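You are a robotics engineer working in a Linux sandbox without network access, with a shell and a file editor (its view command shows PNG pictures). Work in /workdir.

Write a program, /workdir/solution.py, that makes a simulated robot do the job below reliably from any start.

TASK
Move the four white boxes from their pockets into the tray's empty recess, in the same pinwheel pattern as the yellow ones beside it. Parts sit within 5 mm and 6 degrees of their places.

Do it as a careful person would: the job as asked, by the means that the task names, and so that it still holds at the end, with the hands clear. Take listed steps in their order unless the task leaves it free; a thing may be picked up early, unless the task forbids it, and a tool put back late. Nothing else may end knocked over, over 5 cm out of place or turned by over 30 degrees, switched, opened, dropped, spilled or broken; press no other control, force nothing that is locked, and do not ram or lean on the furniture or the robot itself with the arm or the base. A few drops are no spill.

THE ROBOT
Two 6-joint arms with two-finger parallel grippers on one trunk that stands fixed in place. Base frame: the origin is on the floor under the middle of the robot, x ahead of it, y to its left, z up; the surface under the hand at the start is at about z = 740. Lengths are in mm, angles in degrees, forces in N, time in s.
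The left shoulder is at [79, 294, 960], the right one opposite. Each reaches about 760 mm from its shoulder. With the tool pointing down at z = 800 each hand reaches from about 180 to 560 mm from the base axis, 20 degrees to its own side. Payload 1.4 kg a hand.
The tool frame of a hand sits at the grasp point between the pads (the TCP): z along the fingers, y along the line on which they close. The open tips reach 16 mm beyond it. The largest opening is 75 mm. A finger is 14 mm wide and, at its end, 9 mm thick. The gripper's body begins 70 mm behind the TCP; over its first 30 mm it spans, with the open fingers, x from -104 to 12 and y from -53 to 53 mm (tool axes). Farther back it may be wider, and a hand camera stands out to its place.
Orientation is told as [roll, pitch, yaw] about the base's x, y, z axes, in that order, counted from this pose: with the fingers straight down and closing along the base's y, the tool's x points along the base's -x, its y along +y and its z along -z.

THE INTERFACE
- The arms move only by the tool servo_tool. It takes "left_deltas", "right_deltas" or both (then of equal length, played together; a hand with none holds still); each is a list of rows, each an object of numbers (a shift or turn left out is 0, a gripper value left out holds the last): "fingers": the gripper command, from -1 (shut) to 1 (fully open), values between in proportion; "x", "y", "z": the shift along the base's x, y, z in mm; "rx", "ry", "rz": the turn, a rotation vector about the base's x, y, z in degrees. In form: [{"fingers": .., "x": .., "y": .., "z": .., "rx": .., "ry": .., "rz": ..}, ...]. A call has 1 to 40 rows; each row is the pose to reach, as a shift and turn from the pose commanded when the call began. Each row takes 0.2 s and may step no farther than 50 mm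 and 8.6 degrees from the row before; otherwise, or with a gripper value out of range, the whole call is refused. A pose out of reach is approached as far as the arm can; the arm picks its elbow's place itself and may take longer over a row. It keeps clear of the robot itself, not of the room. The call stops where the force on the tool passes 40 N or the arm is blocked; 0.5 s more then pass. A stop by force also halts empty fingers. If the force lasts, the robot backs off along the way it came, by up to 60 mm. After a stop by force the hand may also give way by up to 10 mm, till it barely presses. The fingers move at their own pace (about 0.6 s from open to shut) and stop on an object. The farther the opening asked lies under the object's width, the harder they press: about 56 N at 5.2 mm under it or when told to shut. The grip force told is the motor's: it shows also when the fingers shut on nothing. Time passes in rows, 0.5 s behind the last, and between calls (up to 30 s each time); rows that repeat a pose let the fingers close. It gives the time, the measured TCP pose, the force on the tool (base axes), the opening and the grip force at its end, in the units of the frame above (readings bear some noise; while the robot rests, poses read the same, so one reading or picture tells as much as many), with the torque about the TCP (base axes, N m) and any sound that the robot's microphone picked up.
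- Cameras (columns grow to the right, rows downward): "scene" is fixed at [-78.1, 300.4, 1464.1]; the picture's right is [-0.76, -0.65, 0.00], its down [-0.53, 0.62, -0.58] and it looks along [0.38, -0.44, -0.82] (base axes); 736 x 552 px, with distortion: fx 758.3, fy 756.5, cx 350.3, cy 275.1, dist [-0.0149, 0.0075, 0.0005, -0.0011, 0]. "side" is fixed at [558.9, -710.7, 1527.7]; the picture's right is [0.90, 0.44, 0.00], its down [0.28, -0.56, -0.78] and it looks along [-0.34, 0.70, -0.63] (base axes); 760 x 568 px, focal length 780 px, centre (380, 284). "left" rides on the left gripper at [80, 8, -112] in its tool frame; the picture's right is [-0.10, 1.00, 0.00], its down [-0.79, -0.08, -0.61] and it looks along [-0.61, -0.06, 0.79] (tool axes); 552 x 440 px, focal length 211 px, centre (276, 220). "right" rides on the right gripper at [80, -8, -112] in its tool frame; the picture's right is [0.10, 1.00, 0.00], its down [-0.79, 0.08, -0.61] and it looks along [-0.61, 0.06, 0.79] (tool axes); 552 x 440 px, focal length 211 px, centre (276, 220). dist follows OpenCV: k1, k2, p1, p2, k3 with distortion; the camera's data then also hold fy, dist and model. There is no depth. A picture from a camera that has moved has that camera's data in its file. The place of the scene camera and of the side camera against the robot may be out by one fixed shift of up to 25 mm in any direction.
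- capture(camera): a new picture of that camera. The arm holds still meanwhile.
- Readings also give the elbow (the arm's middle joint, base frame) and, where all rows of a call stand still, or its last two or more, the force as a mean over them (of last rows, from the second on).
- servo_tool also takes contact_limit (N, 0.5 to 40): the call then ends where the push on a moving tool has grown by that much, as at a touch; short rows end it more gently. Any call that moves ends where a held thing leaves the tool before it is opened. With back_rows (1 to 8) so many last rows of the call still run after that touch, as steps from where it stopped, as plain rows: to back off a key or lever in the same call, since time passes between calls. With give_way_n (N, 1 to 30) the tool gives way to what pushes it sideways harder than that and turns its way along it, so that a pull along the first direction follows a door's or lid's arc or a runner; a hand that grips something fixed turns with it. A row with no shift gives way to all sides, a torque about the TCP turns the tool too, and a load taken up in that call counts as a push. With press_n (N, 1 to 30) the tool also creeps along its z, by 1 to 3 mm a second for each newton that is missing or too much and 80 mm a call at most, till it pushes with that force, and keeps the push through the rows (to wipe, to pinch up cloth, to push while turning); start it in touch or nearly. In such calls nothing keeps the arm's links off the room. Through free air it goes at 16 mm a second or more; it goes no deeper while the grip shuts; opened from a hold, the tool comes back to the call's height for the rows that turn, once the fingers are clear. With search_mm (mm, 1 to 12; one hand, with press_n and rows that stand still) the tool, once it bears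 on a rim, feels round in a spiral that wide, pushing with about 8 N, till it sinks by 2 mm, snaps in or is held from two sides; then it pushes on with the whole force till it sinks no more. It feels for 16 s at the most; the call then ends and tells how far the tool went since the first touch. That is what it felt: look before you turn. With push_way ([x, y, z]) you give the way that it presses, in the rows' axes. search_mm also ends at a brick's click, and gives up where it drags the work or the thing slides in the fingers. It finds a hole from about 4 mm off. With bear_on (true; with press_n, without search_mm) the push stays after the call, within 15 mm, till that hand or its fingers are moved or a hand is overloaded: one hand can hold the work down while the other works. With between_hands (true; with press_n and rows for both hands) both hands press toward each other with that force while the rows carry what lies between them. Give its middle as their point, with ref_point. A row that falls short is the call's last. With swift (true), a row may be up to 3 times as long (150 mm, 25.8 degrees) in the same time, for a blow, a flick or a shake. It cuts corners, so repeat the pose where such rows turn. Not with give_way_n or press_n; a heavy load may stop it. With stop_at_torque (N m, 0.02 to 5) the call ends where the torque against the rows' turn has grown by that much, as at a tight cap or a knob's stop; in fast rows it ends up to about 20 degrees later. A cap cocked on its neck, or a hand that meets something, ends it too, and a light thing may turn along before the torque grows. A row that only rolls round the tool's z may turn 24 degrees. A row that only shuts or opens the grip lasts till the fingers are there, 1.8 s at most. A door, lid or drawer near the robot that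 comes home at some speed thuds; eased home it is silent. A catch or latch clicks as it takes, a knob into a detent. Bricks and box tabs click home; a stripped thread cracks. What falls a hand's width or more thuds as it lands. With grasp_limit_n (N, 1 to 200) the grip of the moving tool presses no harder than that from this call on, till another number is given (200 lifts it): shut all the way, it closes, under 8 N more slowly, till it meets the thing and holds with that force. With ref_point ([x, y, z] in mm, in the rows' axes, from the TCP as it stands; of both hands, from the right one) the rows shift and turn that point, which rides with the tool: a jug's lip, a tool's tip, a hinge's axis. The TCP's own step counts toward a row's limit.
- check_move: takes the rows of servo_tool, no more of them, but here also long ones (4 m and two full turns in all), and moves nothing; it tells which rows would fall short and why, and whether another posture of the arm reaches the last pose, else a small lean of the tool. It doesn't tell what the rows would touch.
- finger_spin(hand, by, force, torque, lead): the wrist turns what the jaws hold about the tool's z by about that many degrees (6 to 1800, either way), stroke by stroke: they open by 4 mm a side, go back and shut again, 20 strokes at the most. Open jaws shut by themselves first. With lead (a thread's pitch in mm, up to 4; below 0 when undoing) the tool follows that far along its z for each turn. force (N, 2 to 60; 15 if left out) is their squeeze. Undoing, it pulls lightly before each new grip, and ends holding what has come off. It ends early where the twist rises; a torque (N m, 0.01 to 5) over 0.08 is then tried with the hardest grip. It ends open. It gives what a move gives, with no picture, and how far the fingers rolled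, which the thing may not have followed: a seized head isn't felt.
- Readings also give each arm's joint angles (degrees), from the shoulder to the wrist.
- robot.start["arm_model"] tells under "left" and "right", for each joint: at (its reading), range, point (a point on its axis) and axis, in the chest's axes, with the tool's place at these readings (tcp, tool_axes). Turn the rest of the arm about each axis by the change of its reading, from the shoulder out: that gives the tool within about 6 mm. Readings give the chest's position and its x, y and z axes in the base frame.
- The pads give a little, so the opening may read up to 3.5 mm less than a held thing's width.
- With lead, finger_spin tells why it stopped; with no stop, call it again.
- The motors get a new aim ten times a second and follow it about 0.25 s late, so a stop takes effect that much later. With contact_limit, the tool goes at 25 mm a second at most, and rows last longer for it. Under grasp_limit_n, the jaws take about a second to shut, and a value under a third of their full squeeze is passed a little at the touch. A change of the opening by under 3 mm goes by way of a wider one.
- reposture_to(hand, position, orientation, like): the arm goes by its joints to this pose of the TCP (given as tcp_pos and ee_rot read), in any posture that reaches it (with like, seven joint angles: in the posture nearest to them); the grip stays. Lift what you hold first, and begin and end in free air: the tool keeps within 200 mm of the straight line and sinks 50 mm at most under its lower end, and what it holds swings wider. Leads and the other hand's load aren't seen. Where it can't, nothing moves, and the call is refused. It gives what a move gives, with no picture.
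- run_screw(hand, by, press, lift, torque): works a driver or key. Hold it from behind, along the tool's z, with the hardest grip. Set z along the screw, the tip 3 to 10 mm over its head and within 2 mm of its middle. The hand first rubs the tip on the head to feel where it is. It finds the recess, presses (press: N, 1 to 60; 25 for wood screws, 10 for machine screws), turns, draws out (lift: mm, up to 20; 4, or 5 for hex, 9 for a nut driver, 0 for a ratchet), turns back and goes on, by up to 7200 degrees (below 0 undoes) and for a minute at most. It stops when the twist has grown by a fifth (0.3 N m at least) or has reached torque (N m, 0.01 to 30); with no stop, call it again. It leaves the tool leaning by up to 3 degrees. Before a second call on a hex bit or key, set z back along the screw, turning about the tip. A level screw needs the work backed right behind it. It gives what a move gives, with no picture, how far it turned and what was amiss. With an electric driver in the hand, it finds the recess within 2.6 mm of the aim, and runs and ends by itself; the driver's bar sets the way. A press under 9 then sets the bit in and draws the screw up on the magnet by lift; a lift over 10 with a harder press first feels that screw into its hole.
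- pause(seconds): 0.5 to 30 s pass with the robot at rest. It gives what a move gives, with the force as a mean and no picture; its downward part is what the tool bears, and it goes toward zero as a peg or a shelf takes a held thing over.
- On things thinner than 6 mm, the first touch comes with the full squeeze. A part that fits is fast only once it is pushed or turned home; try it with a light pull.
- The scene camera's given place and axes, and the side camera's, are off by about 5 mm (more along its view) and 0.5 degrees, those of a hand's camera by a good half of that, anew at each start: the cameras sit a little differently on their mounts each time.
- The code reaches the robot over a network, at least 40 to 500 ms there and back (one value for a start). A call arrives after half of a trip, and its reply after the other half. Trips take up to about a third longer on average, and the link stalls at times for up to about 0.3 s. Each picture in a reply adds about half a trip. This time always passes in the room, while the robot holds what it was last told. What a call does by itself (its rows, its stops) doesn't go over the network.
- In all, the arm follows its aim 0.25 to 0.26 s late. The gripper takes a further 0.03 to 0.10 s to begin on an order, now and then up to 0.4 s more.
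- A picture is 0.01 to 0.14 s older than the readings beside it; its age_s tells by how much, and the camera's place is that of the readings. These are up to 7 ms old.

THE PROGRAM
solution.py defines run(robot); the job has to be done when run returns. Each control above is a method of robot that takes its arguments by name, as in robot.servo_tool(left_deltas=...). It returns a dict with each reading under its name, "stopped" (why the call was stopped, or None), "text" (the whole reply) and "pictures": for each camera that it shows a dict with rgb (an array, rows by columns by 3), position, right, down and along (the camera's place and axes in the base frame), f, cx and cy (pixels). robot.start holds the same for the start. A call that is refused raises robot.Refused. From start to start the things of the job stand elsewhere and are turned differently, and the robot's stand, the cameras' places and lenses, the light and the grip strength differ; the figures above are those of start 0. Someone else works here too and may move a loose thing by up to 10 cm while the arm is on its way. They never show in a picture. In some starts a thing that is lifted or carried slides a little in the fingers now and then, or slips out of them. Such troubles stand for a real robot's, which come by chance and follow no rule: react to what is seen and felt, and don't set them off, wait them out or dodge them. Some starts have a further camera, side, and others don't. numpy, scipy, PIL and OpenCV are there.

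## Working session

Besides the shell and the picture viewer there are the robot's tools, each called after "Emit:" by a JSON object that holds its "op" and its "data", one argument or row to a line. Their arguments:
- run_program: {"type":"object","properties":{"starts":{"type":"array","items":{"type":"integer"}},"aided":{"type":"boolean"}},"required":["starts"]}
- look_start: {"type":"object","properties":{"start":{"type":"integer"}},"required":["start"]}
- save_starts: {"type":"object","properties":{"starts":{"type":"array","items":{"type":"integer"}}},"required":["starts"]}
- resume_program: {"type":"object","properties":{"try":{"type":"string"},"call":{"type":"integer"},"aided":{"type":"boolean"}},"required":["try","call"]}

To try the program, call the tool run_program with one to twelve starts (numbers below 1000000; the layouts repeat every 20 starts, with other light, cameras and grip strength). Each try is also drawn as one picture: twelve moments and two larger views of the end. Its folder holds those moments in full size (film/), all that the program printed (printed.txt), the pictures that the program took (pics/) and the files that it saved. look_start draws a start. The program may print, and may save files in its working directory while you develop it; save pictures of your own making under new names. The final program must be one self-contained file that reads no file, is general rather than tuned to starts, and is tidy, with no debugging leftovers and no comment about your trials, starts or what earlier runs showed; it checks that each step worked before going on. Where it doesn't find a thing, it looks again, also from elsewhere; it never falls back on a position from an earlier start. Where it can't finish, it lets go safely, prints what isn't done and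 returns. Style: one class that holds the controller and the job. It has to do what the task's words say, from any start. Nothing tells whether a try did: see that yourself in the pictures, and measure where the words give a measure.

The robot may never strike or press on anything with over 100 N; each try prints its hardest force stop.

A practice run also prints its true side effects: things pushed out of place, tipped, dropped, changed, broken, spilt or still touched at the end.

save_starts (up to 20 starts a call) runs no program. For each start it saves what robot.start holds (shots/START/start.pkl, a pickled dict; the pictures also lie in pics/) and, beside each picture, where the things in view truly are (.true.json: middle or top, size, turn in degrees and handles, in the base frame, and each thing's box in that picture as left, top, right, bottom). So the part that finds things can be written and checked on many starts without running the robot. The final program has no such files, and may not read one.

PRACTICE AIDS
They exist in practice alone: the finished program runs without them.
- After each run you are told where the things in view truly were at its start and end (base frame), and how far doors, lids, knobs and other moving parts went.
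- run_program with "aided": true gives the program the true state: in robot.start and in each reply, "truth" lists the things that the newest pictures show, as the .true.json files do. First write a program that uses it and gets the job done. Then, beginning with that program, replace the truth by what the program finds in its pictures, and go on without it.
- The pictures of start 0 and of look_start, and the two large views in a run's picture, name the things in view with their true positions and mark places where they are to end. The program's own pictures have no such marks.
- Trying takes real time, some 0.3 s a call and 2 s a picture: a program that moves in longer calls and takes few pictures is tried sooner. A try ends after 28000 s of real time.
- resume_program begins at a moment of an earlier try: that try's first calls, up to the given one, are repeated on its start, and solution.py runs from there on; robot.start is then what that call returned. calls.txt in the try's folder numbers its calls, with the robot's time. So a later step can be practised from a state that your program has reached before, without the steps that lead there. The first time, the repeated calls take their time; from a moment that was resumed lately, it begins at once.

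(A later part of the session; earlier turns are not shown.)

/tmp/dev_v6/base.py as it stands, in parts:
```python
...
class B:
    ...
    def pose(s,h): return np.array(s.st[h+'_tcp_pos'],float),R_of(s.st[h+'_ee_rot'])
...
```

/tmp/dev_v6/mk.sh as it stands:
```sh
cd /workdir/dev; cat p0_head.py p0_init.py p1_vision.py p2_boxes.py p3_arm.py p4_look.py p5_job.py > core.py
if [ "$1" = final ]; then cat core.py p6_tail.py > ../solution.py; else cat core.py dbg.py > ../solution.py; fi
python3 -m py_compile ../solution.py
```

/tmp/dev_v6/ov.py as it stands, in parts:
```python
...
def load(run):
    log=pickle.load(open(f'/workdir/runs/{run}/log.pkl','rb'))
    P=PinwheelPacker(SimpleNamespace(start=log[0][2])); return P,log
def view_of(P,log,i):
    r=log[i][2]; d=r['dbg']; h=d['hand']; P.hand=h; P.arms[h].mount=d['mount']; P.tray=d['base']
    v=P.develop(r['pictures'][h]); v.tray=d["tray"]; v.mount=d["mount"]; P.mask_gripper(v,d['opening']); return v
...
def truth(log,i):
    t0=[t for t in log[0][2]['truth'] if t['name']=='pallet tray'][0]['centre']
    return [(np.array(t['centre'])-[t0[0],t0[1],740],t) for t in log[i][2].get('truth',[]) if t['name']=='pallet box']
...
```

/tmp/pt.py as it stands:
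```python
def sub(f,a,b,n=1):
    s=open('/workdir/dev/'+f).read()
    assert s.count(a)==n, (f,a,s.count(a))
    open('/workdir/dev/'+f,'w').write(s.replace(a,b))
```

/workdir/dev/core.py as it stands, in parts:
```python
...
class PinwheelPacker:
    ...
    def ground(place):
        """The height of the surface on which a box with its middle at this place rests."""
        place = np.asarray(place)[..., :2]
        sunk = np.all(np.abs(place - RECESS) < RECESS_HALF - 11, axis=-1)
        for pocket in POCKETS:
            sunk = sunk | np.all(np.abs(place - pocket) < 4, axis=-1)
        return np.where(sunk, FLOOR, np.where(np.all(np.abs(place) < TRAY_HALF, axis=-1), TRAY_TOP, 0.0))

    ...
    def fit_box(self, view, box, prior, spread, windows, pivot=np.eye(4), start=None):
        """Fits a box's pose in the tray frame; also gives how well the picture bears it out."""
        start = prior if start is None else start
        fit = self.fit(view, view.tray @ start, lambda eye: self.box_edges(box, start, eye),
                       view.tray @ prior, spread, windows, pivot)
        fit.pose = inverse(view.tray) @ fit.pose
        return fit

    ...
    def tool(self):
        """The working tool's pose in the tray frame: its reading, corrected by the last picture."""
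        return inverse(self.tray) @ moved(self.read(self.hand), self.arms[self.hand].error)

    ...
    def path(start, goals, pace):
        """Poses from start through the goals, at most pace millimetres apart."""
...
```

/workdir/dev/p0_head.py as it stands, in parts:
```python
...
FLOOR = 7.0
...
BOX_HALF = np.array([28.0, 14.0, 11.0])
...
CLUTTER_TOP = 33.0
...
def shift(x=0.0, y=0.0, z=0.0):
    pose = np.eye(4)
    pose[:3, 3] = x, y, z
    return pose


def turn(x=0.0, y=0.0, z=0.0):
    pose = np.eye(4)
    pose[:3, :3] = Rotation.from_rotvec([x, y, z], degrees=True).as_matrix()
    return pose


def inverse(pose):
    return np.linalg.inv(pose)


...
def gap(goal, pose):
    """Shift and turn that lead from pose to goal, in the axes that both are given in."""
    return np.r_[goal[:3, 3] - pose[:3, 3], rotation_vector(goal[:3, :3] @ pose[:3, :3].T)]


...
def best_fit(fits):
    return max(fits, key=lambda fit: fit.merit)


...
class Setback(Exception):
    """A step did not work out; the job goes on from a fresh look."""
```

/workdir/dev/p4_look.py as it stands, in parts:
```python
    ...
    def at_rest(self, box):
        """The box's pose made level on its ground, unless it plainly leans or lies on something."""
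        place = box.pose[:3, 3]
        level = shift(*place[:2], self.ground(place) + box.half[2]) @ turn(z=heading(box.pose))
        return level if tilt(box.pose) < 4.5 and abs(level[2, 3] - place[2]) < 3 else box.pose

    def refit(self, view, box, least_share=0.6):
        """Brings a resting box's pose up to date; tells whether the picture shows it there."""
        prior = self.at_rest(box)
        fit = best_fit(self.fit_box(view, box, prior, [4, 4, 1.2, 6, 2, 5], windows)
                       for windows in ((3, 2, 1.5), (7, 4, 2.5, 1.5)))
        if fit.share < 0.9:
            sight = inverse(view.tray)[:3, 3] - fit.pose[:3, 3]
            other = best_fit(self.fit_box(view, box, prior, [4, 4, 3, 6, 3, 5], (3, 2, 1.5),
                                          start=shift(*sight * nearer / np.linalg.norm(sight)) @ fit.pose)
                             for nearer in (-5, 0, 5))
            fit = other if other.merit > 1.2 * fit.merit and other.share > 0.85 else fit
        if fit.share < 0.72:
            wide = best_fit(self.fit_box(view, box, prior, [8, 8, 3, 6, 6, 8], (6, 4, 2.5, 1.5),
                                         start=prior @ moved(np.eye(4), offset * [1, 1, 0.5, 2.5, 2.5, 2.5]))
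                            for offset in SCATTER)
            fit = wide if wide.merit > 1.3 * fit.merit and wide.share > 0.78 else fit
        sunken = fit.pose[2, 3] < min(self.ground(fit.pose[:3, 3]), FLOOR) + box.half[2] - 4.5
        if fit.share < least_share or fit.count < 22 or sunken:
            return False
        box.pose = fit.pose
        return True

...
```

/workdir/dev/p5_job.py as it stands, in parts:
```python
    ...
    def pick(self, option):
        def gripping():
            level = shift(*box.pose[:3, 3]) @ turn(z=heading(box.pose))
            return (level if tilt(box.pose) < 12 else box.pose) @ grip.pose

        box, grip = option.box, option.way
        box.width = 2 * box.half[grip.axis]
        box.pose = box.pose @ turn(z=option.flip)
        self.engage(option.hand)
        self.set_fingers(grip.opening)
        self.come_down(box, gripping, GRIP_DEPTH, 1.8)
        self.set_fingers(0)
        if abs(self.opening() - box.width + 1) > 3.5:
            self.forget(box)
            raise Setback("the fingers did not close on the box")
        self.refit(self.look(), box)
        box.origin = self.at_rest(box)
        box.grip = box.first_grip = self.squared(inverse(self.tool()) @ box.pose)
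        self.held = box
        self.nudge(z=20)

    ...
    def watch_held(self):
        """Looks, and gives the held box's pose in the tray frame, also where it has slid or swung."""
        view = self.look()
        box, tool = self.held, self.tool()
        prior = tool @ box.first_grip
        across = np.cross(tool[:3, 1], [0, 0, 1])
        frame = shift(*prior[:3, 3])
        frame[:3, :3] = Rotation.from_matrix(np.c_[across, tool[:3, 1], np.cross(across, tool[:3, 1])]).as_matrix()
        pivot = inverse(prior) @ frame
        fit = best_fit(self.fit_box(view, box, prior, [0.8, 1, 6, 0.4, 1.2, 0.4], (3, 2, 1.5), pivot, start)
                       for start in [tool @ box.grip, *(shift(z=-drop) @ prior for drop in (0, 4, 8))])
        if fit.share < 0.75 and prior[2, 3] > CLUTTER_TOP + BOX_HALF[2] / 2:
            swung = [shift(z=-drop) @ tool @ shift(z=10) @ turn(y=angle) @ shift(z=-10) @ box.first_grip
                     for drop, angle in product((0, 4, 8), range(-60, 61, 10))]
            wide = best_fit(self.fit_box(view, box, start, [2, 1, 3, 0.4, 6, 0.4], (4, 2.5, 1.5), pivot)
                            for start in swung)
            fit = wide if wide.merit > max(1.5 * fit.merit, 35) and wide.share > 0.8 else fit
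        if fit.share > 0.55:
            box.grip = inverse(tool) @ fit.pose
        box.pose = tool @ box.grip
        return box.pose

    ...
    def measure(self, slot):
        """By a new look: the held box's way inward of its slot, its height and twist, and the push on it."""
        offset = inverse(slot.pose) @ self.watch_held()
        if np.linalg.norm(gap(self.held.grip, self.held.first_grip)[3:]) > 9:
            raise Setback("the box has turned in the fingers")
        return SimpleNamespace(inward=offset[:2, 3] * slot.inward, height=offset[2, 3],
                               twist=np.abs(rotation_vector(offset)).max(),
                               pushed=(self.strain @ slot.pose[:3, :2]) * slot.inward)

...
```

```bash
cd /workdir/dev; export OMP_NUM_THREADS=1 OPENBLAS_NUM_THREADS=1; cat > /tmp/patch10.py <<'E'
import sys,re; sys.path.insert(0,'/tmp')
from pt import sub
sub('p4_look.py','''            sight = inverse(view.tray)[:3, 3] - fit.pose[:3, 3]
            other = best_fit(self.fit_box(view, box, prior, [4, 4, 3, 6, 3, 5], (3, 2, 1.5),
                                          start=shift(*sight * nearer / np.linalg.norm(sight)) @ fit.pose)
                             for nearer in (-5, 0, 5))
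''','''            other = best_fit(self.fit_box(view, box, prior, [4, 4, 3, 6, 3, 5], (3, 2, 1.5), start=start)
                             for start in self.along_sight(view, fit.pose, (-5, 0, 5)))
''')
sub('p4_look.py','''        sunken = fit.pose[2, 3] < min(self.ground(fit.pose[:3, 3]), FLOOR) + box.half[2] - 4.5
        if fit.share < least_share or fit.count < 22 or sunken:
''','''        if fit.share < least_share or fit.count < 22 or self.sunken(box, fit.pose):
''')
sub('p4_look.py','''    def refit(self''','''    def sunken(self, box, pose):
        """Whether the box at this pose would lie below what can bear it."""
        return pose[2, 3] < min(self.ground(pose[:3, 3]), FLOOR) + box.half[2] - 4

    @staticmethod
    def along_sight(view, pose, distances):
        """The pose, shifted toward the camera by each of the distances."""
        sight = inverse(view.tray)[:3, 3] - pose[:3, 3]
        return [shift(*sight * distance / np.linalg.norm(sight)) @ pose for distance in distances]

    def refit(self''')
sub('p5_job.py','''        if fit.share < 0.75 and prior[2, 3] > CLUTTER_TOP + BOX_HALF[2] / 2:
            swung = [shift(z=-drop) @ tool @ shift(z=10) @ turn(y=angle) @ shift(z=-10) @ box.first_grip
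                     for drop, angle in product((0, 4, 8), range(-60, 61, 10))]
            wide = best_fit(self.fit_box(view, box, start, [2, 1, 3, 0.4, 6, 0.4], (4, 2.5, 1.5), pivot)
                            for start in swung)
            fit = wide if wide.merit > max(1.5 * fit.merit, 35) and wide.share > 0.8 else fit
        if fit.share > 0.55:
            box.grip = inverse(tool) @ fit.pose
''','''        if fit.share < 0.8 and prior[2, 3] > CLUTTER_TOP + BOX_HALF[2] / 2:
            starts = self.along_sight(view, fit.pose, (-10, -5, 5, 10)) + [
                shift(z=-drop) @ tool @ shift(z=10) @ turn(y=angle) @ shift(z=-10) @ box.first_grip
                for drop, angle in product((0, 4, 8), range(-60, 61, 10))]
            wide = best_fit(self.fit_box(view, box, start, [2, 1, 3, 0.4, 5, 0.4], (4, 2.5, 1.5), pivot)
                            for start in starts)
            if wide.merit > max(1.45 * fit.merit, 35) and wide.share > 0.8:
                fit = wide
                box.first_grip[:3, 3] = (inverse(tool) @ fit.pose)[:3, 3]
        box.misses = box.misses + 1 if fit.share < 0.5 else 0
        if fit.share > 0.55 and not self.sunken(box, fit.pose):
            box.grip = inverse(tool) @ fit.pose
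''')
sub('p5_job.py','''        box.origin = self.at_rest(box)
''','''        box.origin, box.misses = self.at_rest(box), 0
''')
sub('p5_job.py','''        if np.linalg.norm(gap(self.held.grip, self.held.first_grip)[3:]) > 9:
            raise Setback("the box has turned in the fingers")''','''        if np.linalg.norm(gap(self.held.grip, self.held.first_grip)[3:]) > 9 or self.held.misses > 1:
            raise Setback("the box does not sit in the fingers as it was gripped")''')
E
python3 /tmp/patch10.py; sh mk.sh; cat > t33.py <<'E'
"""replay watch_held over whole carries"""
import glob,os
from ov import *
res=[]
for d in sys.argv[1:]:
    run=os.path.basename(d); P,log=load(run); box=None
    for i,l in enumerate(log):
        r=l[2]
        if 'dbg' not in r: continue
        D=r['dbg']
        if not r.get('fits') or not r['fits'][-1][2]:
            if not any(b[2] for b in D['boxes']): box=None
            continue
        v=view_of(P,log,i); tool=inverse(v.mount@v.tray)
        if box is None: box=SimpleNamespace(half=r['fits'][-1][1],first_grip=D['anchor'].copy(),grip=D['anchor'].copy(),misses=0)
        box.pose=tool@box.grip; P.held=box; P.boxes=[SimpleNamespace(pose=p,half=h) for p,h,hd in D['boxes'] if not hd]+[box]
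        P.look=lambda:v; P.tool=lambda:tool; fg=box.first_grip.copy()
        p=P.watch_held(); old=r['fits'][-1][0][0]; w,t=min(truth(log,i),key=lambda w:np.linalg.norm(w[0]-old[:3,3]))
        e,eo=np.linalg.norm(p[:3,3]-w),np.linalg.norm(old[:3,3]-w); tn=np.linalg.norm(gap(box.grip,box.first_grip)[3:]); res.append([e,eo])
        if e>4.5 or tn>7 or box.misses or not np.allclose(fg,box.first_grip): print(run,i,f'e {e:.1f} old {eo:.1f} turn {tn:.0f} true tilt {t["tilt"]} misses {box.misses}',gap(box.first_grip,fg)[:3],flush=True)
print(len(res),np.percentile(res,[50,90,99],axis=0))
E
time timeout 570 python3 t33.py ../runs/017* ../runs/018_start12? ../runs/018_start1[69] ../runs/019_start14[16] ../runs/020_start155 ../runs/021_start16[67]
```

```text
017_start102 18 e 4.4 old 2.2 turn 1 true tilt 1 misses 0 [-4.15 -0.68  3.45]
017_start102 24 e 4.6 old 2.1 turn 0 true tilt 1 misses 0 [0. 0. 0.]
017_start102 38 e 4.9 old 2.2 turn 0 true tilt 0 misses 0 [0. 0. 0.]
017_start102 40 e 4.9 old 1.8 turn 0 true tilt 0 misses 0 [0. 0. 0.]
017_start102 42 e 4.8 old 2.5 turn 0 true tilt 1 misses 0 [0. 0. 0.]
017_start102 68 e 4.1 old 1.8 turn 2 true tilt 0 misses 0 [-3.18 -0.5   8.87]
017_start102 72 e 4.6 old 3.6 turn 1 true tilt 1 misses 0 [0. 0. 0.]
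017_start102 78 e 4.9 old 3.1 turn 0 true tilt 2 misses 0 [0. 0. 0.]
017_start102 80 e 4.8 old 3.4 turn 0 true tilt 1 misses 0 [0. 0. 0.]
017_start102 82 e 4.8 old 3.0 turn 0 true tilt 3 misses 0 [0. 0. 0.]
017_start102 84 e 4.6 old 2.9 turn 0 true tilt 3 misses 0 [0. 0. 0.]
017_start102 90 e 4.8 old 2.3 turn 0 true tilt 3 misses 0 [0. 0. 0.]
017_start102 92 e 5.3 old 1.0 turn 0 true tilt 4 misses 0 [0. 0. 0.]
017_start102 94 e 4.7 old 1.6 turn 0 true tilt 4 misses 0 [0. 0. 0.]
017_start102 96 e 4.5 old 1.7 turn 0 true tilt 4 misses 0 [0. 0. 0.]
017_start102 98 e 4.6 old 1.8 turn 0 true tilt 5 misses 0 [0. 0. 0.]
017_start102 100 e 5.0 old 0.8 turn 1 true tilt 6 misses 0 [0. 0. 0.]
017_start102 151 e 1.5 old 0.9 turn 1 true tilt 1 misses 0 [-3.02  0.07  1.47]
017_start102 194 e 1.7 old 1.2 turn 0 true tilt 1 misses 0 [-2.23 -0.71  0.19]
017_start107 18 e 0.5 old 6.2 turn 2 true tilt 4 misses 0 [ 3.27 -0.06 -0.03]
017_start11 123 e 1.4 old 0.6 turn 4 true tilt 0 misses 0 [0.18 0.3  3.79]
017_start12 55 e 6.3 old 3.1 turn 1 true tilt 1 misses 0 [0. 0. 0.]
018_start125 20 e 5.1 old 0.7 turn 0 true tilt 6 misses 0 [-2.71  0.36  4.03]
018_start125 22 e 4.9 old 0.5 turn 0 true tilt 2 misses 0 [0. 0. 0.]
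018_start125 24 e 5.8 old 0.9 turn 0 true tilt 3 misses 0 [0. 0. 0.]
018_start125 26 e 6.0 old 0.7 turn 0 true tilt 3 misses 0 [0. 0. 0.]
018_start125 28 e 5.4 old 1.4 turn 0 true tilt 2 misses 0 [0. 0. 0.]
018_start125 30 e 4.8 old 0.8 turn 1 true tilt 1 misses 0 [0. 0. 0.]
018_start125 32 e 4.8 old 0.8 turn 0 true tilt 1 misses 0 [0. 0. 0.]
018_start125 34 e 5.0 old 0.8 turn 0 true tilt 1 misses 0 [0. 0. 0.]
018_start125 36 e 4.8 old 1.1 turn 0 true tilt 2 misses 0 [0. 0. 0.]
018_start125 38 e 4.9 old 1.1 turn 0 true tilt 2 misses 0 [0. 0. 0.]
018_start126 16 e 3.6 old 1.6 turn 10 true tilt 1 misses 0 [-1.26 -0.03 -2.51]
018_start126 18 e 9.2 old 0.3 turn 65 true tilt 1 misses 0 [ 3.36  0.12 -6.46]
018_start126 20 e 8.2 old 0.9 turn 65 true tilt 1 misses 0 [0. 0. 0.]
018_start126 22 e 6.6 old 0.6 turn 0 true tilt 1 misses 0 [0. 0. 0.]
018_start126 24 e 7.1 old 0.2 turn 0 true tilt 0 misses 0 [0. 0. 0.]
018_start126 26 e 7.1 old 0.3 turn 1 true tilt 1 misses 0 [0. 0. 0.]
018_start126 28 e 6.2 old 1.1 turn 1 true tilt 1 misses 0 [0. 0. 0.]
018_start126 110 e 6.0 old 2.7 turn 0 true tilt 2 misses 0 [0. 0. 0.]
018_start126 138 e 2.2 old 1.1 turn 1 true tilt 1 misses 0 [-2.69  0.15  2.  ]
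018_start126 209 e 2.8 old 1.4 turn 1 true tilt 0 misses 0 [-2.67 -0.35  2.46]
018_start126 231 e 4.0 old 1.4 turn 1 true tilt 1 misses 0 [-3.12 -0.31  3.02]
018_start126 243 e 4.7 old 1.1 turn 0 true tilt 1 misses 0 [0. 0. 0.]
018_start126 282 e 5.0 old 4.9 turn 0 true tilt 1 misses 0 [0. 0. 0.]
018_start126 284 e 4.6 old 4.4 turn 0 true tilt 1 misses 0 [0. 0. 0.]
018_start126 286 e 5.1 old 4.9 turn 0 true tilt 1 misses 0 [0. 0. 0.]
018_start16 60 e 7.7 old 0.7 turn 2 true tilt 1 misses 0 [-3.56  0.28  5.95]
018_start16 62 e 8.4 old 2.0 turn 1 true tilt 1 misses 0 [0. 0. 0.]
018_start16 64 e 7.9 old 1.5 turn 1 true tilt 1 misses 0 [0. 0. 0.]
018_start16 66 e 8.2 old 1.7 turn 1 true tilt 1 misses 0 [0. 0. 0.]
018_start16 68 e 8.2 old 2.0 turn 1 true tilt 0 misses 0 [0. 0. 0.]
018_start16 70 e 7.8 old 1.5 turn 0 true tilt 1 misses 0 [0. 0. 0.]
018_start16 72 e 7.5 old 1.4 turn 0 true tilt 1 misses 0 [0. 0. 0.]
018_start19 22 e 7.6 old 3.3 turn 0 true tilt 5 misses 0 [-2.38 -0.98  4.17]
018_start19 24 e 7.2 old 2.7 turn 0 true tilt 2 misses 0 [0. 0. 0.]
018_start19 26 e 7.8 old 3.9 turn 0 true tilt 2 misses 0 [0. 0. 0.]
018_start19 28 e 7.8 old 3.6 turn 0 true tilt 2 misses 0 [0. 0. 0.]
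018_start19 30 e 8.4 old 3.6 turn 1 true tilt 2 misses 0 [0. 0. 0.]
018_start19 32 e 7.7 old 2.3 turn 0 true tilt 2 misses 0 [0. 0. 0.]
019_start141 84 e 4.5 old 3.0 turn 5 true tilt 133 misses 0 [0.31 0.52 7.31]
019_start141 86 e 4.1 old 1.6 turn 4 true tilt 133 misses 0 [-0.27  0.08  0.68]
019_start141 90 e 4.5 old 2.6 turn 0 true tilt 134 misses 0 [0. 0. 0.]
019_start141 186 e 3.1 old 12.2 turn 0 true tilt 1 misses 0 [ 4.25 -1.69 -3.9 ]
019_start141 217 e 4.0 old 1.4 turn 1 true tilt 42 misses 0 [-0.85 -0.    4.2 ]
019_start141 219 e 4.8 old 3.4 turn 1 true tilt 41 misses 0 [0. 0. 0.]
019_start146 18 e 5.9 old 1.3 turn 5 true tilt 5 misses 0 [ 3.98  1.07 12.  ]
019_start146 20 e 6.5 old 2.4 turn 1 true tilt 1 misses 0 [0. 0. 0.]
019_start146 22 e 6.4 old 2.8 turn 5 true tilt 4 misses 0 [ 0.08  0.05 -0.06]
019_start146 24 e 6.6 old 2.6 turn 1 true tilt 5 misses 0 [0. 0. 0.]
019_start146 26 e 6.2 old 1.8 turn 1 true tilt 0 misses 0 [0. 0. 0.]
019_start146 29 e 5.5 old 1.3 turn 1 true tilt 1 misses 0 [0. 0. 0.]
019_start146 176 e 4.6 old 4.4 turn 1 true tilt 1 misses 0 [0. 0. 0.]
019_start146 180 e 7.4 old 7.5 turn 0 true tilt 4 misses 0 [0. 0. 0.]
020_start155 65 e 5.0 old 5.0 turn 1 true tilt 44 misses 0 [0. 0. 0.]
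020_start155 119 e 5.5 old 1.6 turn 1 true tilt 1 misses 0 [-2.22  0.72  3.69]
020_start155 121 e 4.7 old 1.2 turn 1 true tilt 1 misses 0 [0. 0. 0.]
020_start155 123 e 5.3 old 2.2 turn 1 true tilt 1 misses 0 [0. 0. 0.]
020_start155 125 e 5.3 old 2.0 turn 1 true tilt 2 misses 0 [0. 0. 0.]
020_start155 127 e 5.0 old 1.4 turn 1 true tilt 2 misses 0 [0. 0. 0.]
020_start155 129 e 5.7 old 1.3 turn 0 true tilt 1 misses 0 [0. 0. 0.]
020_start155 132 e 5.8 old 1.3 turn 0 true tilt 0 misses 0 [0. 0. 0.]
020_start155 135 e 5.9 old 10.5 turn 0 true tilt 0 misses 0 [0. 0. 0.]
021_start166 16 e 7.0 old 2.6 turn 1 true tilt 1 misses 0 [-2.18  0.37  4.91]
021_start166 18 e 7.1 old 2.4 turn 1 true tilt 1 misses 0 [0. 0. 0.]
021_start166 20 e 7.5 old 2.6 turn 1 true tilt 0 misses 0 [0. 0. 0.]
021_start166 22 e 7.4 old 2.3 turn 0 true tilt 1 misses 0 [0. 0. 0.]
021_start166 25 e 7.3 old 2.0 turn 0 true tilt 0 misses 0 [0. 0. 0.]
021_start166 27 e 7.5 old 2.6 turn 0 true tilt 1 misses 0 [0. 0. 0.]
021_start166 142 e 8.1 old 7.0 turn 0 true tilt 4 misses 0 [0. 0. 0.]
021_start166 144 e 7.4 old 6.7 turn 0 true tilt 3 misses 0 [0. 0. 0.]
021_start166 221 e 16.7 old 16.0 turn 0 true tilt 32 misses 1 [0. 0. 0.]
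021_start166 223 e 16.4 old 15.9 turn 0 true tilt 34 misses 2 [0. 0. 0.]
021_start166 225 e 16.7 old 16.0 turn 0 true tilt 34 misses 3 [0. 0. 0.]
021_start166 227 e 16.0 old 15.0 turn 0 true tilt 32 misses 4 [0. 0. 0.]
021_start166 229 e 16.6 old 16.2 turn 0 true tilt 33 misses 5 [0. 0. 0.]
021_start166 231 e 16.6 old 15.9 turn 0 true tilt 34 misses 6 [0. 0. 0.]
021_start166 233 e 16.3 old 15.8 turn 0 true tilt 33 misses 7 [0. 0. 0.]
021_start166 235 e 16.4 old 15.9 turn 0 true tilt 34 misses 8 [0. 0. 0.]
021_start166 237 e 17.0 old 16.4 turn 0 true tilt 34 misses 9 [0. 0. 0.]
021_start166 239 e 16.5 old 16.1 turn 0 true tilt 34 misses 10 [0. 0. 0.]
021_start166 241 e 16.8 old 16.3 turn 0 true tilt 34 misses 11 [0. 0. 0.]
021_start166 243 e 16.7 old 16.3 turn 0 true tilt 34 misses 12 [0. 0. 0.]
021_start166 245 e 16.5 old 15.8 turn 0 true tilt 34 misses 13 [0. 0. 0.]
021_start166 250 e 16.4 old 15.8 turn 0 true tilt 37 misses 0 [0. 0. 0.]
021_start166 252 e 18.3 old 15.9 turn 0 true tilt 34 misses 0 [0. 0. 0.]
021_start166 254 e 18.8 old 15.9 turn 0 true tilt 33 misses 0 [0. 0. 0.]
021_start166 324 e 5.1 old 3.5 turn 4 true tilt 4 misses 0 [ 1.52 -1.19 10.17]
021_start166 326 e 5.6 old 1.2 turn 1 true tilt 4 misses 0 [0. 0. 0.]
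021_start166 328 e 5.4 old 1.0 turn 1 true tilt 3 misses 0 [0. 0. 0.]
021_start166 330 e 4.8 old 1.7 turn 1 true tilt 2 misses 0 [0. 0. 0.]
021_start166 332 e 4.7 old 1.9 turn 1 true tilt 2 misses 0 [0. 0. 0.]
021_start167 20 e 4.9 old 4.9 turn 0 true tilt 4 misses 0 [0. 0. 0.]
021_start167 22 e 1.8 old 5.7 turn 0 true tilt 3 misses 0 [ 3.2  -1.93 -4.84]
685 [[ 2.03  1.64]
 [ 4.99  3.61]
 [16.63 15.95]]
real	3m13.395s
user	3m10.947s
sys	0m1.458s
```

```bash
cd /workdir/dev; ls; cat mk.sh; wc -l p*.py; cat p5_job.py
```

```text
base.py
br.sh
cal1.py
cal2.pkl
cal2.py
cal3.py
chk.py
core.py
dbg.py
ex.sh
kin.py
mk.sh
mkx.sh
off.py
ov.py
p0_head.py
p0_init.py
p1_vision.py
p2_boxes.py
p3_arm.py
p4_look.py
p5_job.py
p6_tail.py
plot.py
t1.py
t10.py
t11.py
t12.py
t13.py
t14.py
t15.py
t16.py
t17.py
t18.py
t19.py
t2.py
t20.py
t21.py
t22.py
t23.py
t24.py
t25.py
t26.py
t27.py
t28.py
t29.py
t3.py
t30.py
t31.py
t32.py
t33.py
t4.pkl
t4.py
t5.py
t6.py
t7.py
t8.py
t9.py
tr.sh
vw.py
x2.py
x3.py
x_base.py
zoom.py
cd /workdir/dev; cat p0_head.py p0_init.py p1_vision.py p2_boxes.py p3_arm.py p4_look.py p5_job.py > core.py
if [ "$1" = final ]; then cat core.py p6_tail.py > ../solution.py; else cat core.py dbg.py > ../solution.py; fi
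python3 -m py_compile ../solution.py
  170 p0_head.py
   16 p0_init.py
  289 p1_vision.py
   72 p2_boxes.py
  208 p3_arm.py
  240 p4_look.py
  468 p5_job.py
    2 p6_tail.py
    6 plot.py
 1471 total
    # ---- Planning

    @staticmethod
    def list_grips():
        """Ways to hold a box, each with the tool's pose in the box's frame. The second half mirrors the first."""
        back, end, _ = FINGER_STEPS[0]
        result = []
        for angle, lean in product(range(0, 360, 90), range(-20, 45, 5)):
            leaning = turn(y=-lean) @ DOWNWARD
            lowest = carried(leaning, [[7, 0, end], [back, 0, end]])[:, 2].min()
            middle = carried(leaning, [0, 0, end - GRIP_DEPTH / 2])[0]
            seat = shift(-middle, 0, BOX_HALF[2] - GRIP_DEPTH - lowest) @ leaning
            axis = int(angle % 180 == 0)
            for offset in (0, -8, 8, -14.3, 14.3) if axis else (0,):
                result.append(SimpleNamespace(pose=turn(z=angle) @ shift(x=offset) @ seat, axis=axis,
                                              opening=2 * BOX_HALF[axis] + GRIP_PLAY,
                                              cost=0.06 * abs(lean - 15) + 0.35 * abs(offset)))
        return result

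    def list_pushers(self):
        """Ways to set the shut fingers before a box's face, each with the tool's pose in a push frame."""
        result = []
        for angle, lean in product(range(0, 360, 90), range(0, 45, 5)):
            pose = turn(z=angle) @ turn(y=-lean) @ DOWNWARD
            points = carried(pose, self.hand_points(0))
            low = points[points[:, 2] < points[:, 2].min() + 2 * BOX_HALF[2] - PUSH_HEIGHT]
            pose[:3, 3] = [-PUSH_GAP - low[:, 0].max(), -(low[:, 1].min() + low[:, 1].max()) / 2,
                           PUSH_HEIGHT - low[:, 2].min()]
            result.append(SimpleNamespace(pose=pose, opening=0, cost=0.06 * abs(lean - 15) + 1.5 * (angle % 180 == 0)))
        return result

    @staticmethod
    def push_frame(slot, box_pose, axis):
        """A frame on the tray's top under the middle of the box's outer end or side, with x the way inward."""
        way = slot.pose[:2, axis] * slot.inward[axis]
        return shift(*box_pose[:2, 3] - way * BOX_HALF[axis], TRAY_TOP) @ turn(z=np.degrees(np.arctan2(way[1], way[0])))

    def room_costs(self, ways, frame, solids, wanted=6.0):
        """What each of the ways to set the hand in this frame costs, for want of room from the solids."""
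        poses = np.array([frame @ way.pose for way in ways])
        openings = np.array([way.opening for way in ways])
        room = np.zeros(len(ways))
        for opening in set(openings):
            alike = openings == opening
            room[alike] = self.clearance(poses[alike], self.hand_points(opening, GRIP_PLAY), solids)
        return np.where(room > 1, 10 * np.maximum(0, 1 - room / wanted) ** 2, np.inf)

    def hand_costs(self, ways, frame, solids):
        """What each of the ways costs either hand, by the room, the arm's reach and earlier failures."""
        floors = [(shift(z=TRAY_TOP / 2 - 3), np.r_[TRAY_HALF, TRAY_TOP / 2]), (shift(z=-53), np.array([900, 900, 50]))]
        room = self.room_costs(ways, frame, solids + floors) + 2 * self.room_costs(ways, frame, [self.beam()], 20)
        free = np.isfinite(room)
        costs = np.tile(room, (len(HANDS), 1))
        poses = np.array([frame @ way.pose for way in ways])[free]
        failures = [sum(np.all(np.abs(gap(pose, failed)) < np.repeat((10, 22), 3)) for failed in self.failed_poses)
                    for pose in poses]
        for row, hand in zip(costs, HANDS) if free.any() else ():
            spare = self.reach(hand, np.vstack([poses, shift(z=40) @ poses])).reshape(2, -1).min(0)
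            row[free] += np.where(spare > 0, 0.004 * np.maximum(0, 25 - spare) ** 2, np.inf) + 3.0 * np.array(failures)
        return costs

    def cheapest(self, ways, *alternatives, **rest):
        """The best hand and way, from one or more tables of their costs."""
        base = np.add.outer([0.5 * (hand != self.hand) for hand in HANDS], [way.cost for way in ways])
        costs = np.array(alternatives) + base
        table, hand, way = np.unravel_index(costs.argmin(), costs.shape)
        return SimpleNamespace(cost=min(costs.min(), HOPELESS), flip=180 * table, hand=HANDS[hand], way=ways[way], **rest)

    def best_carry(self, taking, putting, **rest):
        """The best hand and grip for taking a box and putting it down, either end first."""
        return self.cheapest(self.grips, taking + putting, np.roll(taking, len(self.grips) // 2, axis=1) + putting, **rest)

    def best_push(self, slot, box_pose, axis, solids):
        costs = self.hand_costs(self.pushers, self.push_frame(slot, box_pose, axis), solids)
        return self.cheapest(self.pushers, costs, slot=slot, axis=axis)

    def obstructs(self, box, pose):
        """Whether the box lies where another one at this pose, or on its way down to it, would be."""
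        points = np.vstack([sole(BOX_HALF) + [0, 0, z] for z in (4, 18, 32)])
        return self.clearance([pose], points, [(box.pose, box.half)])[0] < 7

    def placings(self, slot, fixed, slots):
        """The two ways into a slot: straight in, or set back on the rim to be pushed home.

        Each has its costs by hand and grip, and what each of the other slots adds to them once it is filled.
        """
        for back in (0.0, SET_BACK):
            goal = slot.pose @ shift(-back * slot.inward[0], 0, TRAY_TOP - FLOOR if back else 0)
            costs = self.hand_costs(self.grips, goal, fixed)
            if back:
                costs += 0.5 + self.best_push(slot, goal, 0, fixed).cost
            beside = [0 if other is slot else self.room_costs(self.grips, goal, [(other.pose, BOX_HALF)])
                      for other in slots]
            yield SimpleNamespace(goal=goal, back=back, costs=costs, beside=beside)

    def plan(self):
        """The next box to carry, with hand, grip and goal, such that the later ones stay easy."""
        slots = [slot for slot in self.slots if self.occupant(slot) is None]
        boxes = self.unplaced()
        if not slots or not boxes:
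            raise Setback("no further box is to be seen" if slots else "the yellow pattern is not to be seen")
        fixed = self.fixtures() + [(slot.pose, BOX_HALF) for slot in self.slots if self.occupant(slot)]
        takes = [self.take_costs(box) for box in boxes]
        placings = [list(self.placings(slot, fixed, slots)) for slot in slots]

        @cache
        def later(taken, filled):
            """The least cost of what remains once these boxes have filled these slots."""
            steps = [min(min(self.best_carry(takes[b], put.costs + sum(put.beside[j] for j in filled)).cost
                             for put in placings[k]), 2 * DETOUR) + later(taken | {b}, filled | {k})
                     for b, k in product(set(range(len(boxes))) - taken, set(range(len(slots))) - filled)]
            return min(steps, default=0.0)

        options = []
        for (b, box), (k, slot) in product(enumerate(boxes), enumerate(slots)):
            for put in placings[k]:
                near = [other for other in boxes if other is not box and np.linalg.norm(gap(other.pose, put.goal)[:2]) < 130]
                costs = put.costs + self.room_costs(self.grips, put.goal, [(other.pose, other.half) for other in near])
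                costs += HOPELESS * any(self.obstructs(other, put.goal) for other in near)
                options.append(self.best_carry(takes[b], costs + HOPELESS * (box.half is ON_SIDE_HALF), box=box,
                                               goal=put.goal, slot=slot, back=put.back, take=takes[b], put=costs,
                                               later=later(frozenset([b]), frozenset([k]))))
        astray = [box for box in boxes if self.in_the_way(box)]
        for choice in filter(None, (astray, boxes)):
            direct = [option for option in options if any(option.box is box for box in choice)]
            best = min(direct, key=lambda option: option.cost + option.later)
            if best.cost > DETOUR:
                detours = [detour for box in choice for detour in self.detours(box, direct)]
                best = min([best, *detours], key=lambda option: option.cost + option.later)
            if best.cost < HOPELESS:
                return best
        return self.make_room(boxes)

    def take_costs(self, box):
        return self.hand_costs(self.grips, self.at_rest(box), self.solids(without=box))

    def in_the_way(self, box):
        """Whether a box lies askew, on top of something or at the recess, and so had better go first."""
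        return self.at_rest(box) is box.pose or any(self.obstructs(box, slot.pose) for slot in self.slots)

    def free_stages(self, box):
        """Poses on the flat of the tray at which this box can be put down for a while."""
        poses = [shift(*place, TRAY_TOP + box.half[2]) @ turn(z=90) for place in STAGES]
        return [pose for pose in poses if not any(self.obstructs(other, pose) for other in self.boxes if other is not box)]

    def detours(self, box, options):
        """Moves that put a box down on the tray: out of the way, for a better grip, or tipped off its side."""
        onward = [option for option in options if option.box is box]
        on_side = box.half is ON_SIDE_HALF
        for stage in self.free_stages(box):
            there = self.hand_costs(self.grips, stage, self.solids(without=box))
            costs = np.array([self.best_carry(there, then.put).cost for then in onward])
            later = np.min(np.minimum(costs, 3 * DETOUR) + [then.later for then in onward])
            elsewhere = np.linalg.norm(gap(stage, box.pose)[:2]) > 25
            if self.in_the_way(box) or (elsewhere if on_side else costs.min() < HOPELESS):
                yield self.best_carry(onward[0].take, there + DETOUR / 2 + DETOUR * on_side,
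                                      box=box, goal=stage, slot=None, later=later)
            for roll in (-TIPPING_TURN, TIPPING_TURN) if on_side else ():
                goal = stage @ shift(z=3) @ turn(x=roll)
                there = self.hand_costs(self.grips, goal, self.solids(without=box))
                there += [DETOUR / 2 + HOPELESS * grip.axis for grip in self.grips]
                yield self.best_carry(onward[0].take, there, box=box, goal=goal, slot=None, later=later)

    def make_room(self, stuck):
        """A move that takes a placed box away from beside one that cannot be gripped."""
        options = [self.best_carry(self.take_costs(box), self.hand_costs(self.grips, stage, self.solids(without=box)),
                                   box=box, goal=stage, slot=None)
                   for box in filter(None, map(self.occupant, self.slots))
                   if any(self.obstructs(other, box.pose) for other in stuck) for stage in self.free_stages(box)]
        best = min(options, key=lambda option: option.cost, default=None)
        if best is None or best.cost >= HOPELESS:
            for box in stuck:
                self.forget(box)
            raise Setback("no way to take a box to a free place")
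        return best

    def plan_push(self):
        """A push for a box that lies at a free slot but still on the rim, if there is such a box."""
        for box, slot in product(self.unplaced(), self.slots):
            offset = inverse(slot.pose) @ box.pose
            along, across = offset[:2, 3] * slot.inward
            if (self.occupant(slot) is None and -SET_BACK - 12 < along < 6 and -12 < across < 6
                    and abs(offset[1, 0]) < 0.2 and offset[2, 3] < 9 and box.half is BOX_HALF and slot.pushes < 3):
                axis = int(across < -3.5 or abs(offset[2, 1]) > WEDGED)
                option = self.best_push(slot, box.pose, axis, self.solids(without=box))
                if option.cost < 2 * DETOUR:
                    option.box = box
                    return option
        return None

    # ---- Picking

    def aim(self, box, goal_now, height, tolerance, tries):
        """Brings the hand to this height over a pose that goal_now() gives by what is seen of the box."""
        for attempt in range(tries + 1):
            if not self.refit(self.look(), box):
                self.forget(box)
                raise Setback("the box is not where it was")
            goal = shift(z=height) @ goal_now()
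            miss = gap(goal, self.tool())
            within = np.abs(miss) < tolerance
            if within.all() or attempt == tries:
                return miss
            self.move(shift(z=-miss[2] * within[2]) @ goal)

    def come_down(self, box, goal_now, depth, tolerance):
        """Brings the fingers over their place at a box, then down beside it by depth."""
        self.travel(shift(z=depth + 25) @ goal_now())
        miss = self.aim(box, goal_now, depth + 8, [2.5, 2.5, 6, 2, 2, 2], 5)
        if np.abs(miss[[0, 1, 3, 4, 5]]).max() > 4.5:
            raise Setback("the hand did not get over the box")
        if np.abs(self.aim(box, goal_now, 0, [tolerance] * 6, 5)).max() > 2 * tolerance:
            raise Setback("the fingers did not get down beside the box")

    def pick(self, option):
        def gripping():
            level = shift(*box.pose[:3, 3]) @ turn(z=heading(box.pose))
            return (level if tilt(box.pose) < 12 else box.pose) @ grip.pose

        box, grip = option.box, option.way
        box.width = 2 * box.half[grip.axis]
        box.pose = box.pose @ turn(z=option.flip)
        self.engage(option.hand)
        self.set_fingers(grip.opening)
        self.come_down(box, gripping, GRIP_DEPTH, 1.8)
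        self.set_fingers(0)
        if abs(self.opening() - box.width + 1) > 3.5:
            self.forget(box)
            raise Setback("the fingers did not close on the box")
        self.refit(self.look(), box)
        box.origin, box.misses = self.at_rest(box), 0
        box.grip = box.first_grip = self.squared(inverse(self.tool()) @ box.pose)
        self.held = box
        self.nudge(z=20)

    @staticmethod
    def squared(grip):
        """A box's pose in the tool frame, set square between the pads."""
        axis = grip[:3, np.abs(grip[1, :3]).argmax()]
        return moved(grip, np.r_[0, 0, 0, np.degrees(np.cross(axis * np.sign(axis[1]), [0, 1, 0]))])

    # ---- Placing

    def watch_held(self):
        """Looks, and gives the held box's pose in the tray frame, also where it has slid or swung."""
        view = self.look()
        box, tool = self.held, self.tool()
        prior = tool @ box.first_grip
        across = np.cross(tool[:3, 1], [0, 0, 1])
        frame = shift(*prior[:3, 3])
        frame[:3, :3] = Rotation.from_matrix(np.c_[across, tool[:3, 1], np.cross(across, tool[:3, 1])]).as_matrix()
        pivot = inverse(prior) @ frame
        fit = best_fit(self.fit_box(view, box, prior, [0.8, 1, 6, 0.4, 1.2, 0.4], (3, 2, 1.5), pivot, start)
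                       for start in [tool @ box.grip, *(shift(z=-drop) @ prior for drop in (0, 4, 8))])
        if fit.share < 0.8 and prior[2, 3] > CLUTTER_TOP + BOX_HALF[2] / 2:
            starts = self.along_sight(view, fit.pose, (-10, -5, 5, 10)) + [
                shift(z=-drop) @ tool @ shift(z=10) @ turn(y=angle) @ shift(z=-10) @ box.first_grip
                for drop, angle in product((0, 4, 8), range(-60, 61, 10))]
            wide = best_fit(self.fit_box(view, box, start, [2, 1, 3, 0.4, 5, 0.4], (4, 2.5, 1.5), pivot)
                            for start in starts)
            if wide.merit > max(1.45 * fit.merit, 35) and wide.share > 0.8:
                fit = wide
                box.first_grip[:3, 3] = (inverse(tool) @ fit.pose)[:3, 3]
        box.misses = box.misses + 1 if fit.share < 0.5 else 0
        if fit.share > 0.55 and not self.sunken(box, fit.pose):
            box.grip = inverse(tool) @ fit.pose
        box.pose = tool @ box.grip
        return box.pose

    def free_travel(self, slot):
        """How far the box may lie inward of its place, along and across, before it meets a neighbour."""
        result = np.full(2, np.inf)
        for box in filter(None, map(self.occupant, self.slots)):
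            points = carried(inverse(slot.pose) @ box.pose, corners(box.half))[:, :2] * slot.inward
            apart = points.min(0) - BOX_HALF[:2]
            if apart.min() < -12 and apart.max() < 14:
                result[apart.argmax()] = min(result[apart.argmax()], apart.max())
        return result

    def measure(self, slot):
        """By a new look: the held box's way inward of its slot, its height and twist, and the push on it."""
        offset = inverse(slot.pose) @ self.watch_held()
        if np.linalg.norm(gap(self.held.grip, self.held.first_grip)[3:]) > 9 or self.held.misses > 1:
            raise Setback("the box does not sit in the fingers as it was gripped")
        return SimpleNamespace(inward=offset[:2, 3] * slot.inward, height=offset[2, 3],
                               twist=np.abs(rotation_vector(offset)).max(),
                               pushed=(self.strain @ slot.pose[:3, :2]) * slot.inward)

    def place(self, slot, back):
        """Lowers the box just outside its neighbours, slides it up against them and sets it down.

        With back, it is left that far out along its length, with its outer end on the rim.
        """
        def tool_at(inward, height):
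            return slot.pose @ shift(*inward * slot.inward, height) @ inverse(self.held.grip)

        def step(inward, height):
            self.move(tool_at(inward, height))
            return self.measure(slot)

        free = self.free_travel(slot)
        bounded = np.isfinite(free) & [not back, True]
        target, floor = (np.array([-back, 2.0]), TRAY_TOP - FLOOR) if back else (np.full(2, 4.0), 0.0)
        slot.pushes = 0
        self.travel(tool_at(np.where(bounded, free - 5, target), 40))
        now = self.measure(slot)
        for attempt in range(3):
            outside = np.where(bounded, free - 5 - 2 * attempt, target)
            if attempt:
                self.nudge(z=6 - self.strain[2])
                now = self.measure(slot)
            if now.height > 18:
                for _ in range(6):
                    if np.abs(now.inward - outside).max() < 2.5 and now.twist < 1.5 and now.height < 36:
                        break
                    now = step(outside, np.clip(now.height - 3, 27, 30))
                for _ in range(2):
                    if now.height > 15 and self.strain[2] > -9:
                        now = step(outside, 10)
            for _ in range(6):
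                against = (now.inward > 5) | (now.pushed > 6 + 2 * attempt) & (now.inward > -3)
                done = np.where(bounded, against, np.abs(now.inward - target) < 2.5)
                if now.height > 18 or now.pushed.max() > 15 or (done.all() and now.twist < 1.5):
                    break
                further = np.where(done, now.inward, np.maximum(now.inward + 4, 6))
                now = step(np.where(bounded, further, target), min(now.height, 11))
            for _ in range(3):
                if now.height > 18 or now.height < floor + 1 or self.strain[2] < -12:
                    break
                now = step(np.where(bounded, now.inward, target), floor - 2.5)
            if now.height < floor + 2.5:
                break
        if now.height > floor + 7:
            raise Setback("the box does not go down into its place")
        for _ in range(2):
            if not back and now.height < 2.5 and (now.inward[~bounded] > 0).any():
                self.relax((4, 4, 4))
                now = step(np.where(bounded, now.inward, -3.5), now.height)
        self.review(self.release())

    def set_down(self, goal):
        """Puts the held box down on the flat, at a pose in the tray frame."""
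        def hanging():
            return carried(box.pose, corners(box.half))[:, 2].min() - ground

        def tool_at(height):
            pose = goal @ inverse(box.first_grip)
            pose[2, 3] = self.tool()[2, 3] + height - hanging()
            return pose

        box, ground = self.held, carried(goal, corners(self.held.half))[:, 2].min()
        self.travel(tool_at(36))
        for height in (26, 8, -2, -2, None):
            self.watch_held()
            if height is None or hanging() < 1.5 or self.strain[2] < -12:
                break
            self.move(tool_at(height))
        self.forget(self.release())

    def release(self):
        """Lets go of the held box without strain, rises clear of it and gives it."""
        self.relax((2, 2, 8))
        box, self.held = self.held, None
        self.set_fingers(box.width + GRIP_PLAY)
        self.nudge(z=34)
        return box

    def review(self, box):
        """Sees how a box lies now."""
        if not self.refit(self.look(), box):
            self.forget(box)

    def push_home(self, option):
        """Slides a box off the rim into its slot with the shut fingers."""
        box, slot, axis = option.box, option.slot, option.axis
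        slot.pushes += 1
        self.engage(option.hand)
        self.set_fingers(0)
        self.come_down(box, lambda: self.push_frame(slot, box.pose, axis) @ option.way.pose,
                       2 * BOX_HALF[2] - PUSH_HEIGHT, 2.5)
        home = self.push_frame(slot, slot.pose, axis)
        way = home[:3, 0]
        self.strain[:] = 0
        for beyond in (5, 9, 13) if np.isfinite(self.free_travel(slot)[axis]) else (5,):
            self.move(home @ shift(x=PUSH_GAP + beyond) @ option.way.pose, pace=4.0)
            box.pose = slot.pose
            self.look()
            if self.strain @ way > 6:
                break
        self.nudge(*-way * (max(0, self.strain @ way) + 6))
        self.nudge(z=34)
        self.review(box)

    # ---- The job

    def set_aside(self):
        """Puts the held box down where the hand has most room, or back where it came from."""
        box = self.held
        self.relax((0, 0, 0))
        self.nudge(z=max(5, CLUTTER_TOP + 15 - box.pose[2, 3]))
        goals = [stage @ turn(z=flip) for stage in self.free_stages(box) for flip in (0, 180)] + [box.origin]
        tools = [goal @ inverse(box.first_grip) for goal in goals]
        room = self.clearance(tools, self.hand_points(box.width + GRIP_PLAY), self.solids(without=box))
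        room = np.where(self.reach(self.hand, tools) > 0, room, 0)
        room[-1] = 2
        self.set_down(goals[room.argmax()])

    def let_go(self):
        """Opens the fingers a little where they are, and rises."""
        if self.held is not None:
            self.forget(self.held)
        if self.state[f"{self.hand}_grip_force"] > 5:
            self.set_fingers(min(75, self.opening() + GRIP_PLAY))
        self.relax()
        self.nudge(z=max(5, 70 - self.tool()[2, 3]))

    def recover(self):
        """Gets the hand empty and clear after a setback."""
        for attempt in range(4) if self.hand else ():
            try:
                return self.set_aside() if self.held is not None and attempt < 2 else self.let_go()
            except (Setback, self.robot.Refused) as setback:
                print(f"While getting clear: {setback}")
        return None

    def carry(self, option):
        """Makes a planned move. A pose at which it goes wrong is less welcome from then on."""
        pose = self.at_rest(option.box) @ turn(z=option.flip)
        try:
            self.pick(option)
            pose = option.goal
            if option.slot:
                self.place(option.slot, option.back)
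            else:
                self.set_down(option.goal)
        except Setback:
            self.failed_poses.append(pose @ option.way.pose)
            raise

    def pack(self):
        """Moves boxes until a last look shows all four in their places; tells whether it came to that."""
        pictures = self.robot.start["pictures"]
        self.locate_tray({camera: self.prepare(picture, camera) for camera, picture in pictures.items()})
        self.engage(HANDS[int(carried(self.tray, [*RECESS, 0])[1] < -30)])
        for _ in range(24):
            try:
                self.survey()
                if self.slots and all(self.occupant(slot) for slot in self.slots):
                    return True
                if push := self.plan_push():
                    self.push_home(push)
                else:
                    self.carry(self.plan())
            except (Setback, self.robot.Refused) as setback:
                print(f"Setback: {setback}")
                self.recover()
        return False

    def run(self):
        try:
            if self.pack():
                print("Done: the four white boxes sit in the recess.")
            else:
                missing = sum(self.occupant(slot) is None for slot in self.slots) if self.slots else 4
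                print(f"Not done: {missing} of the four places in the recess are not seen to be filled.")
            self.park()
        except (Setback, self.robot.Refused) as setback:
            print(f"Stopped: {setback}")
```

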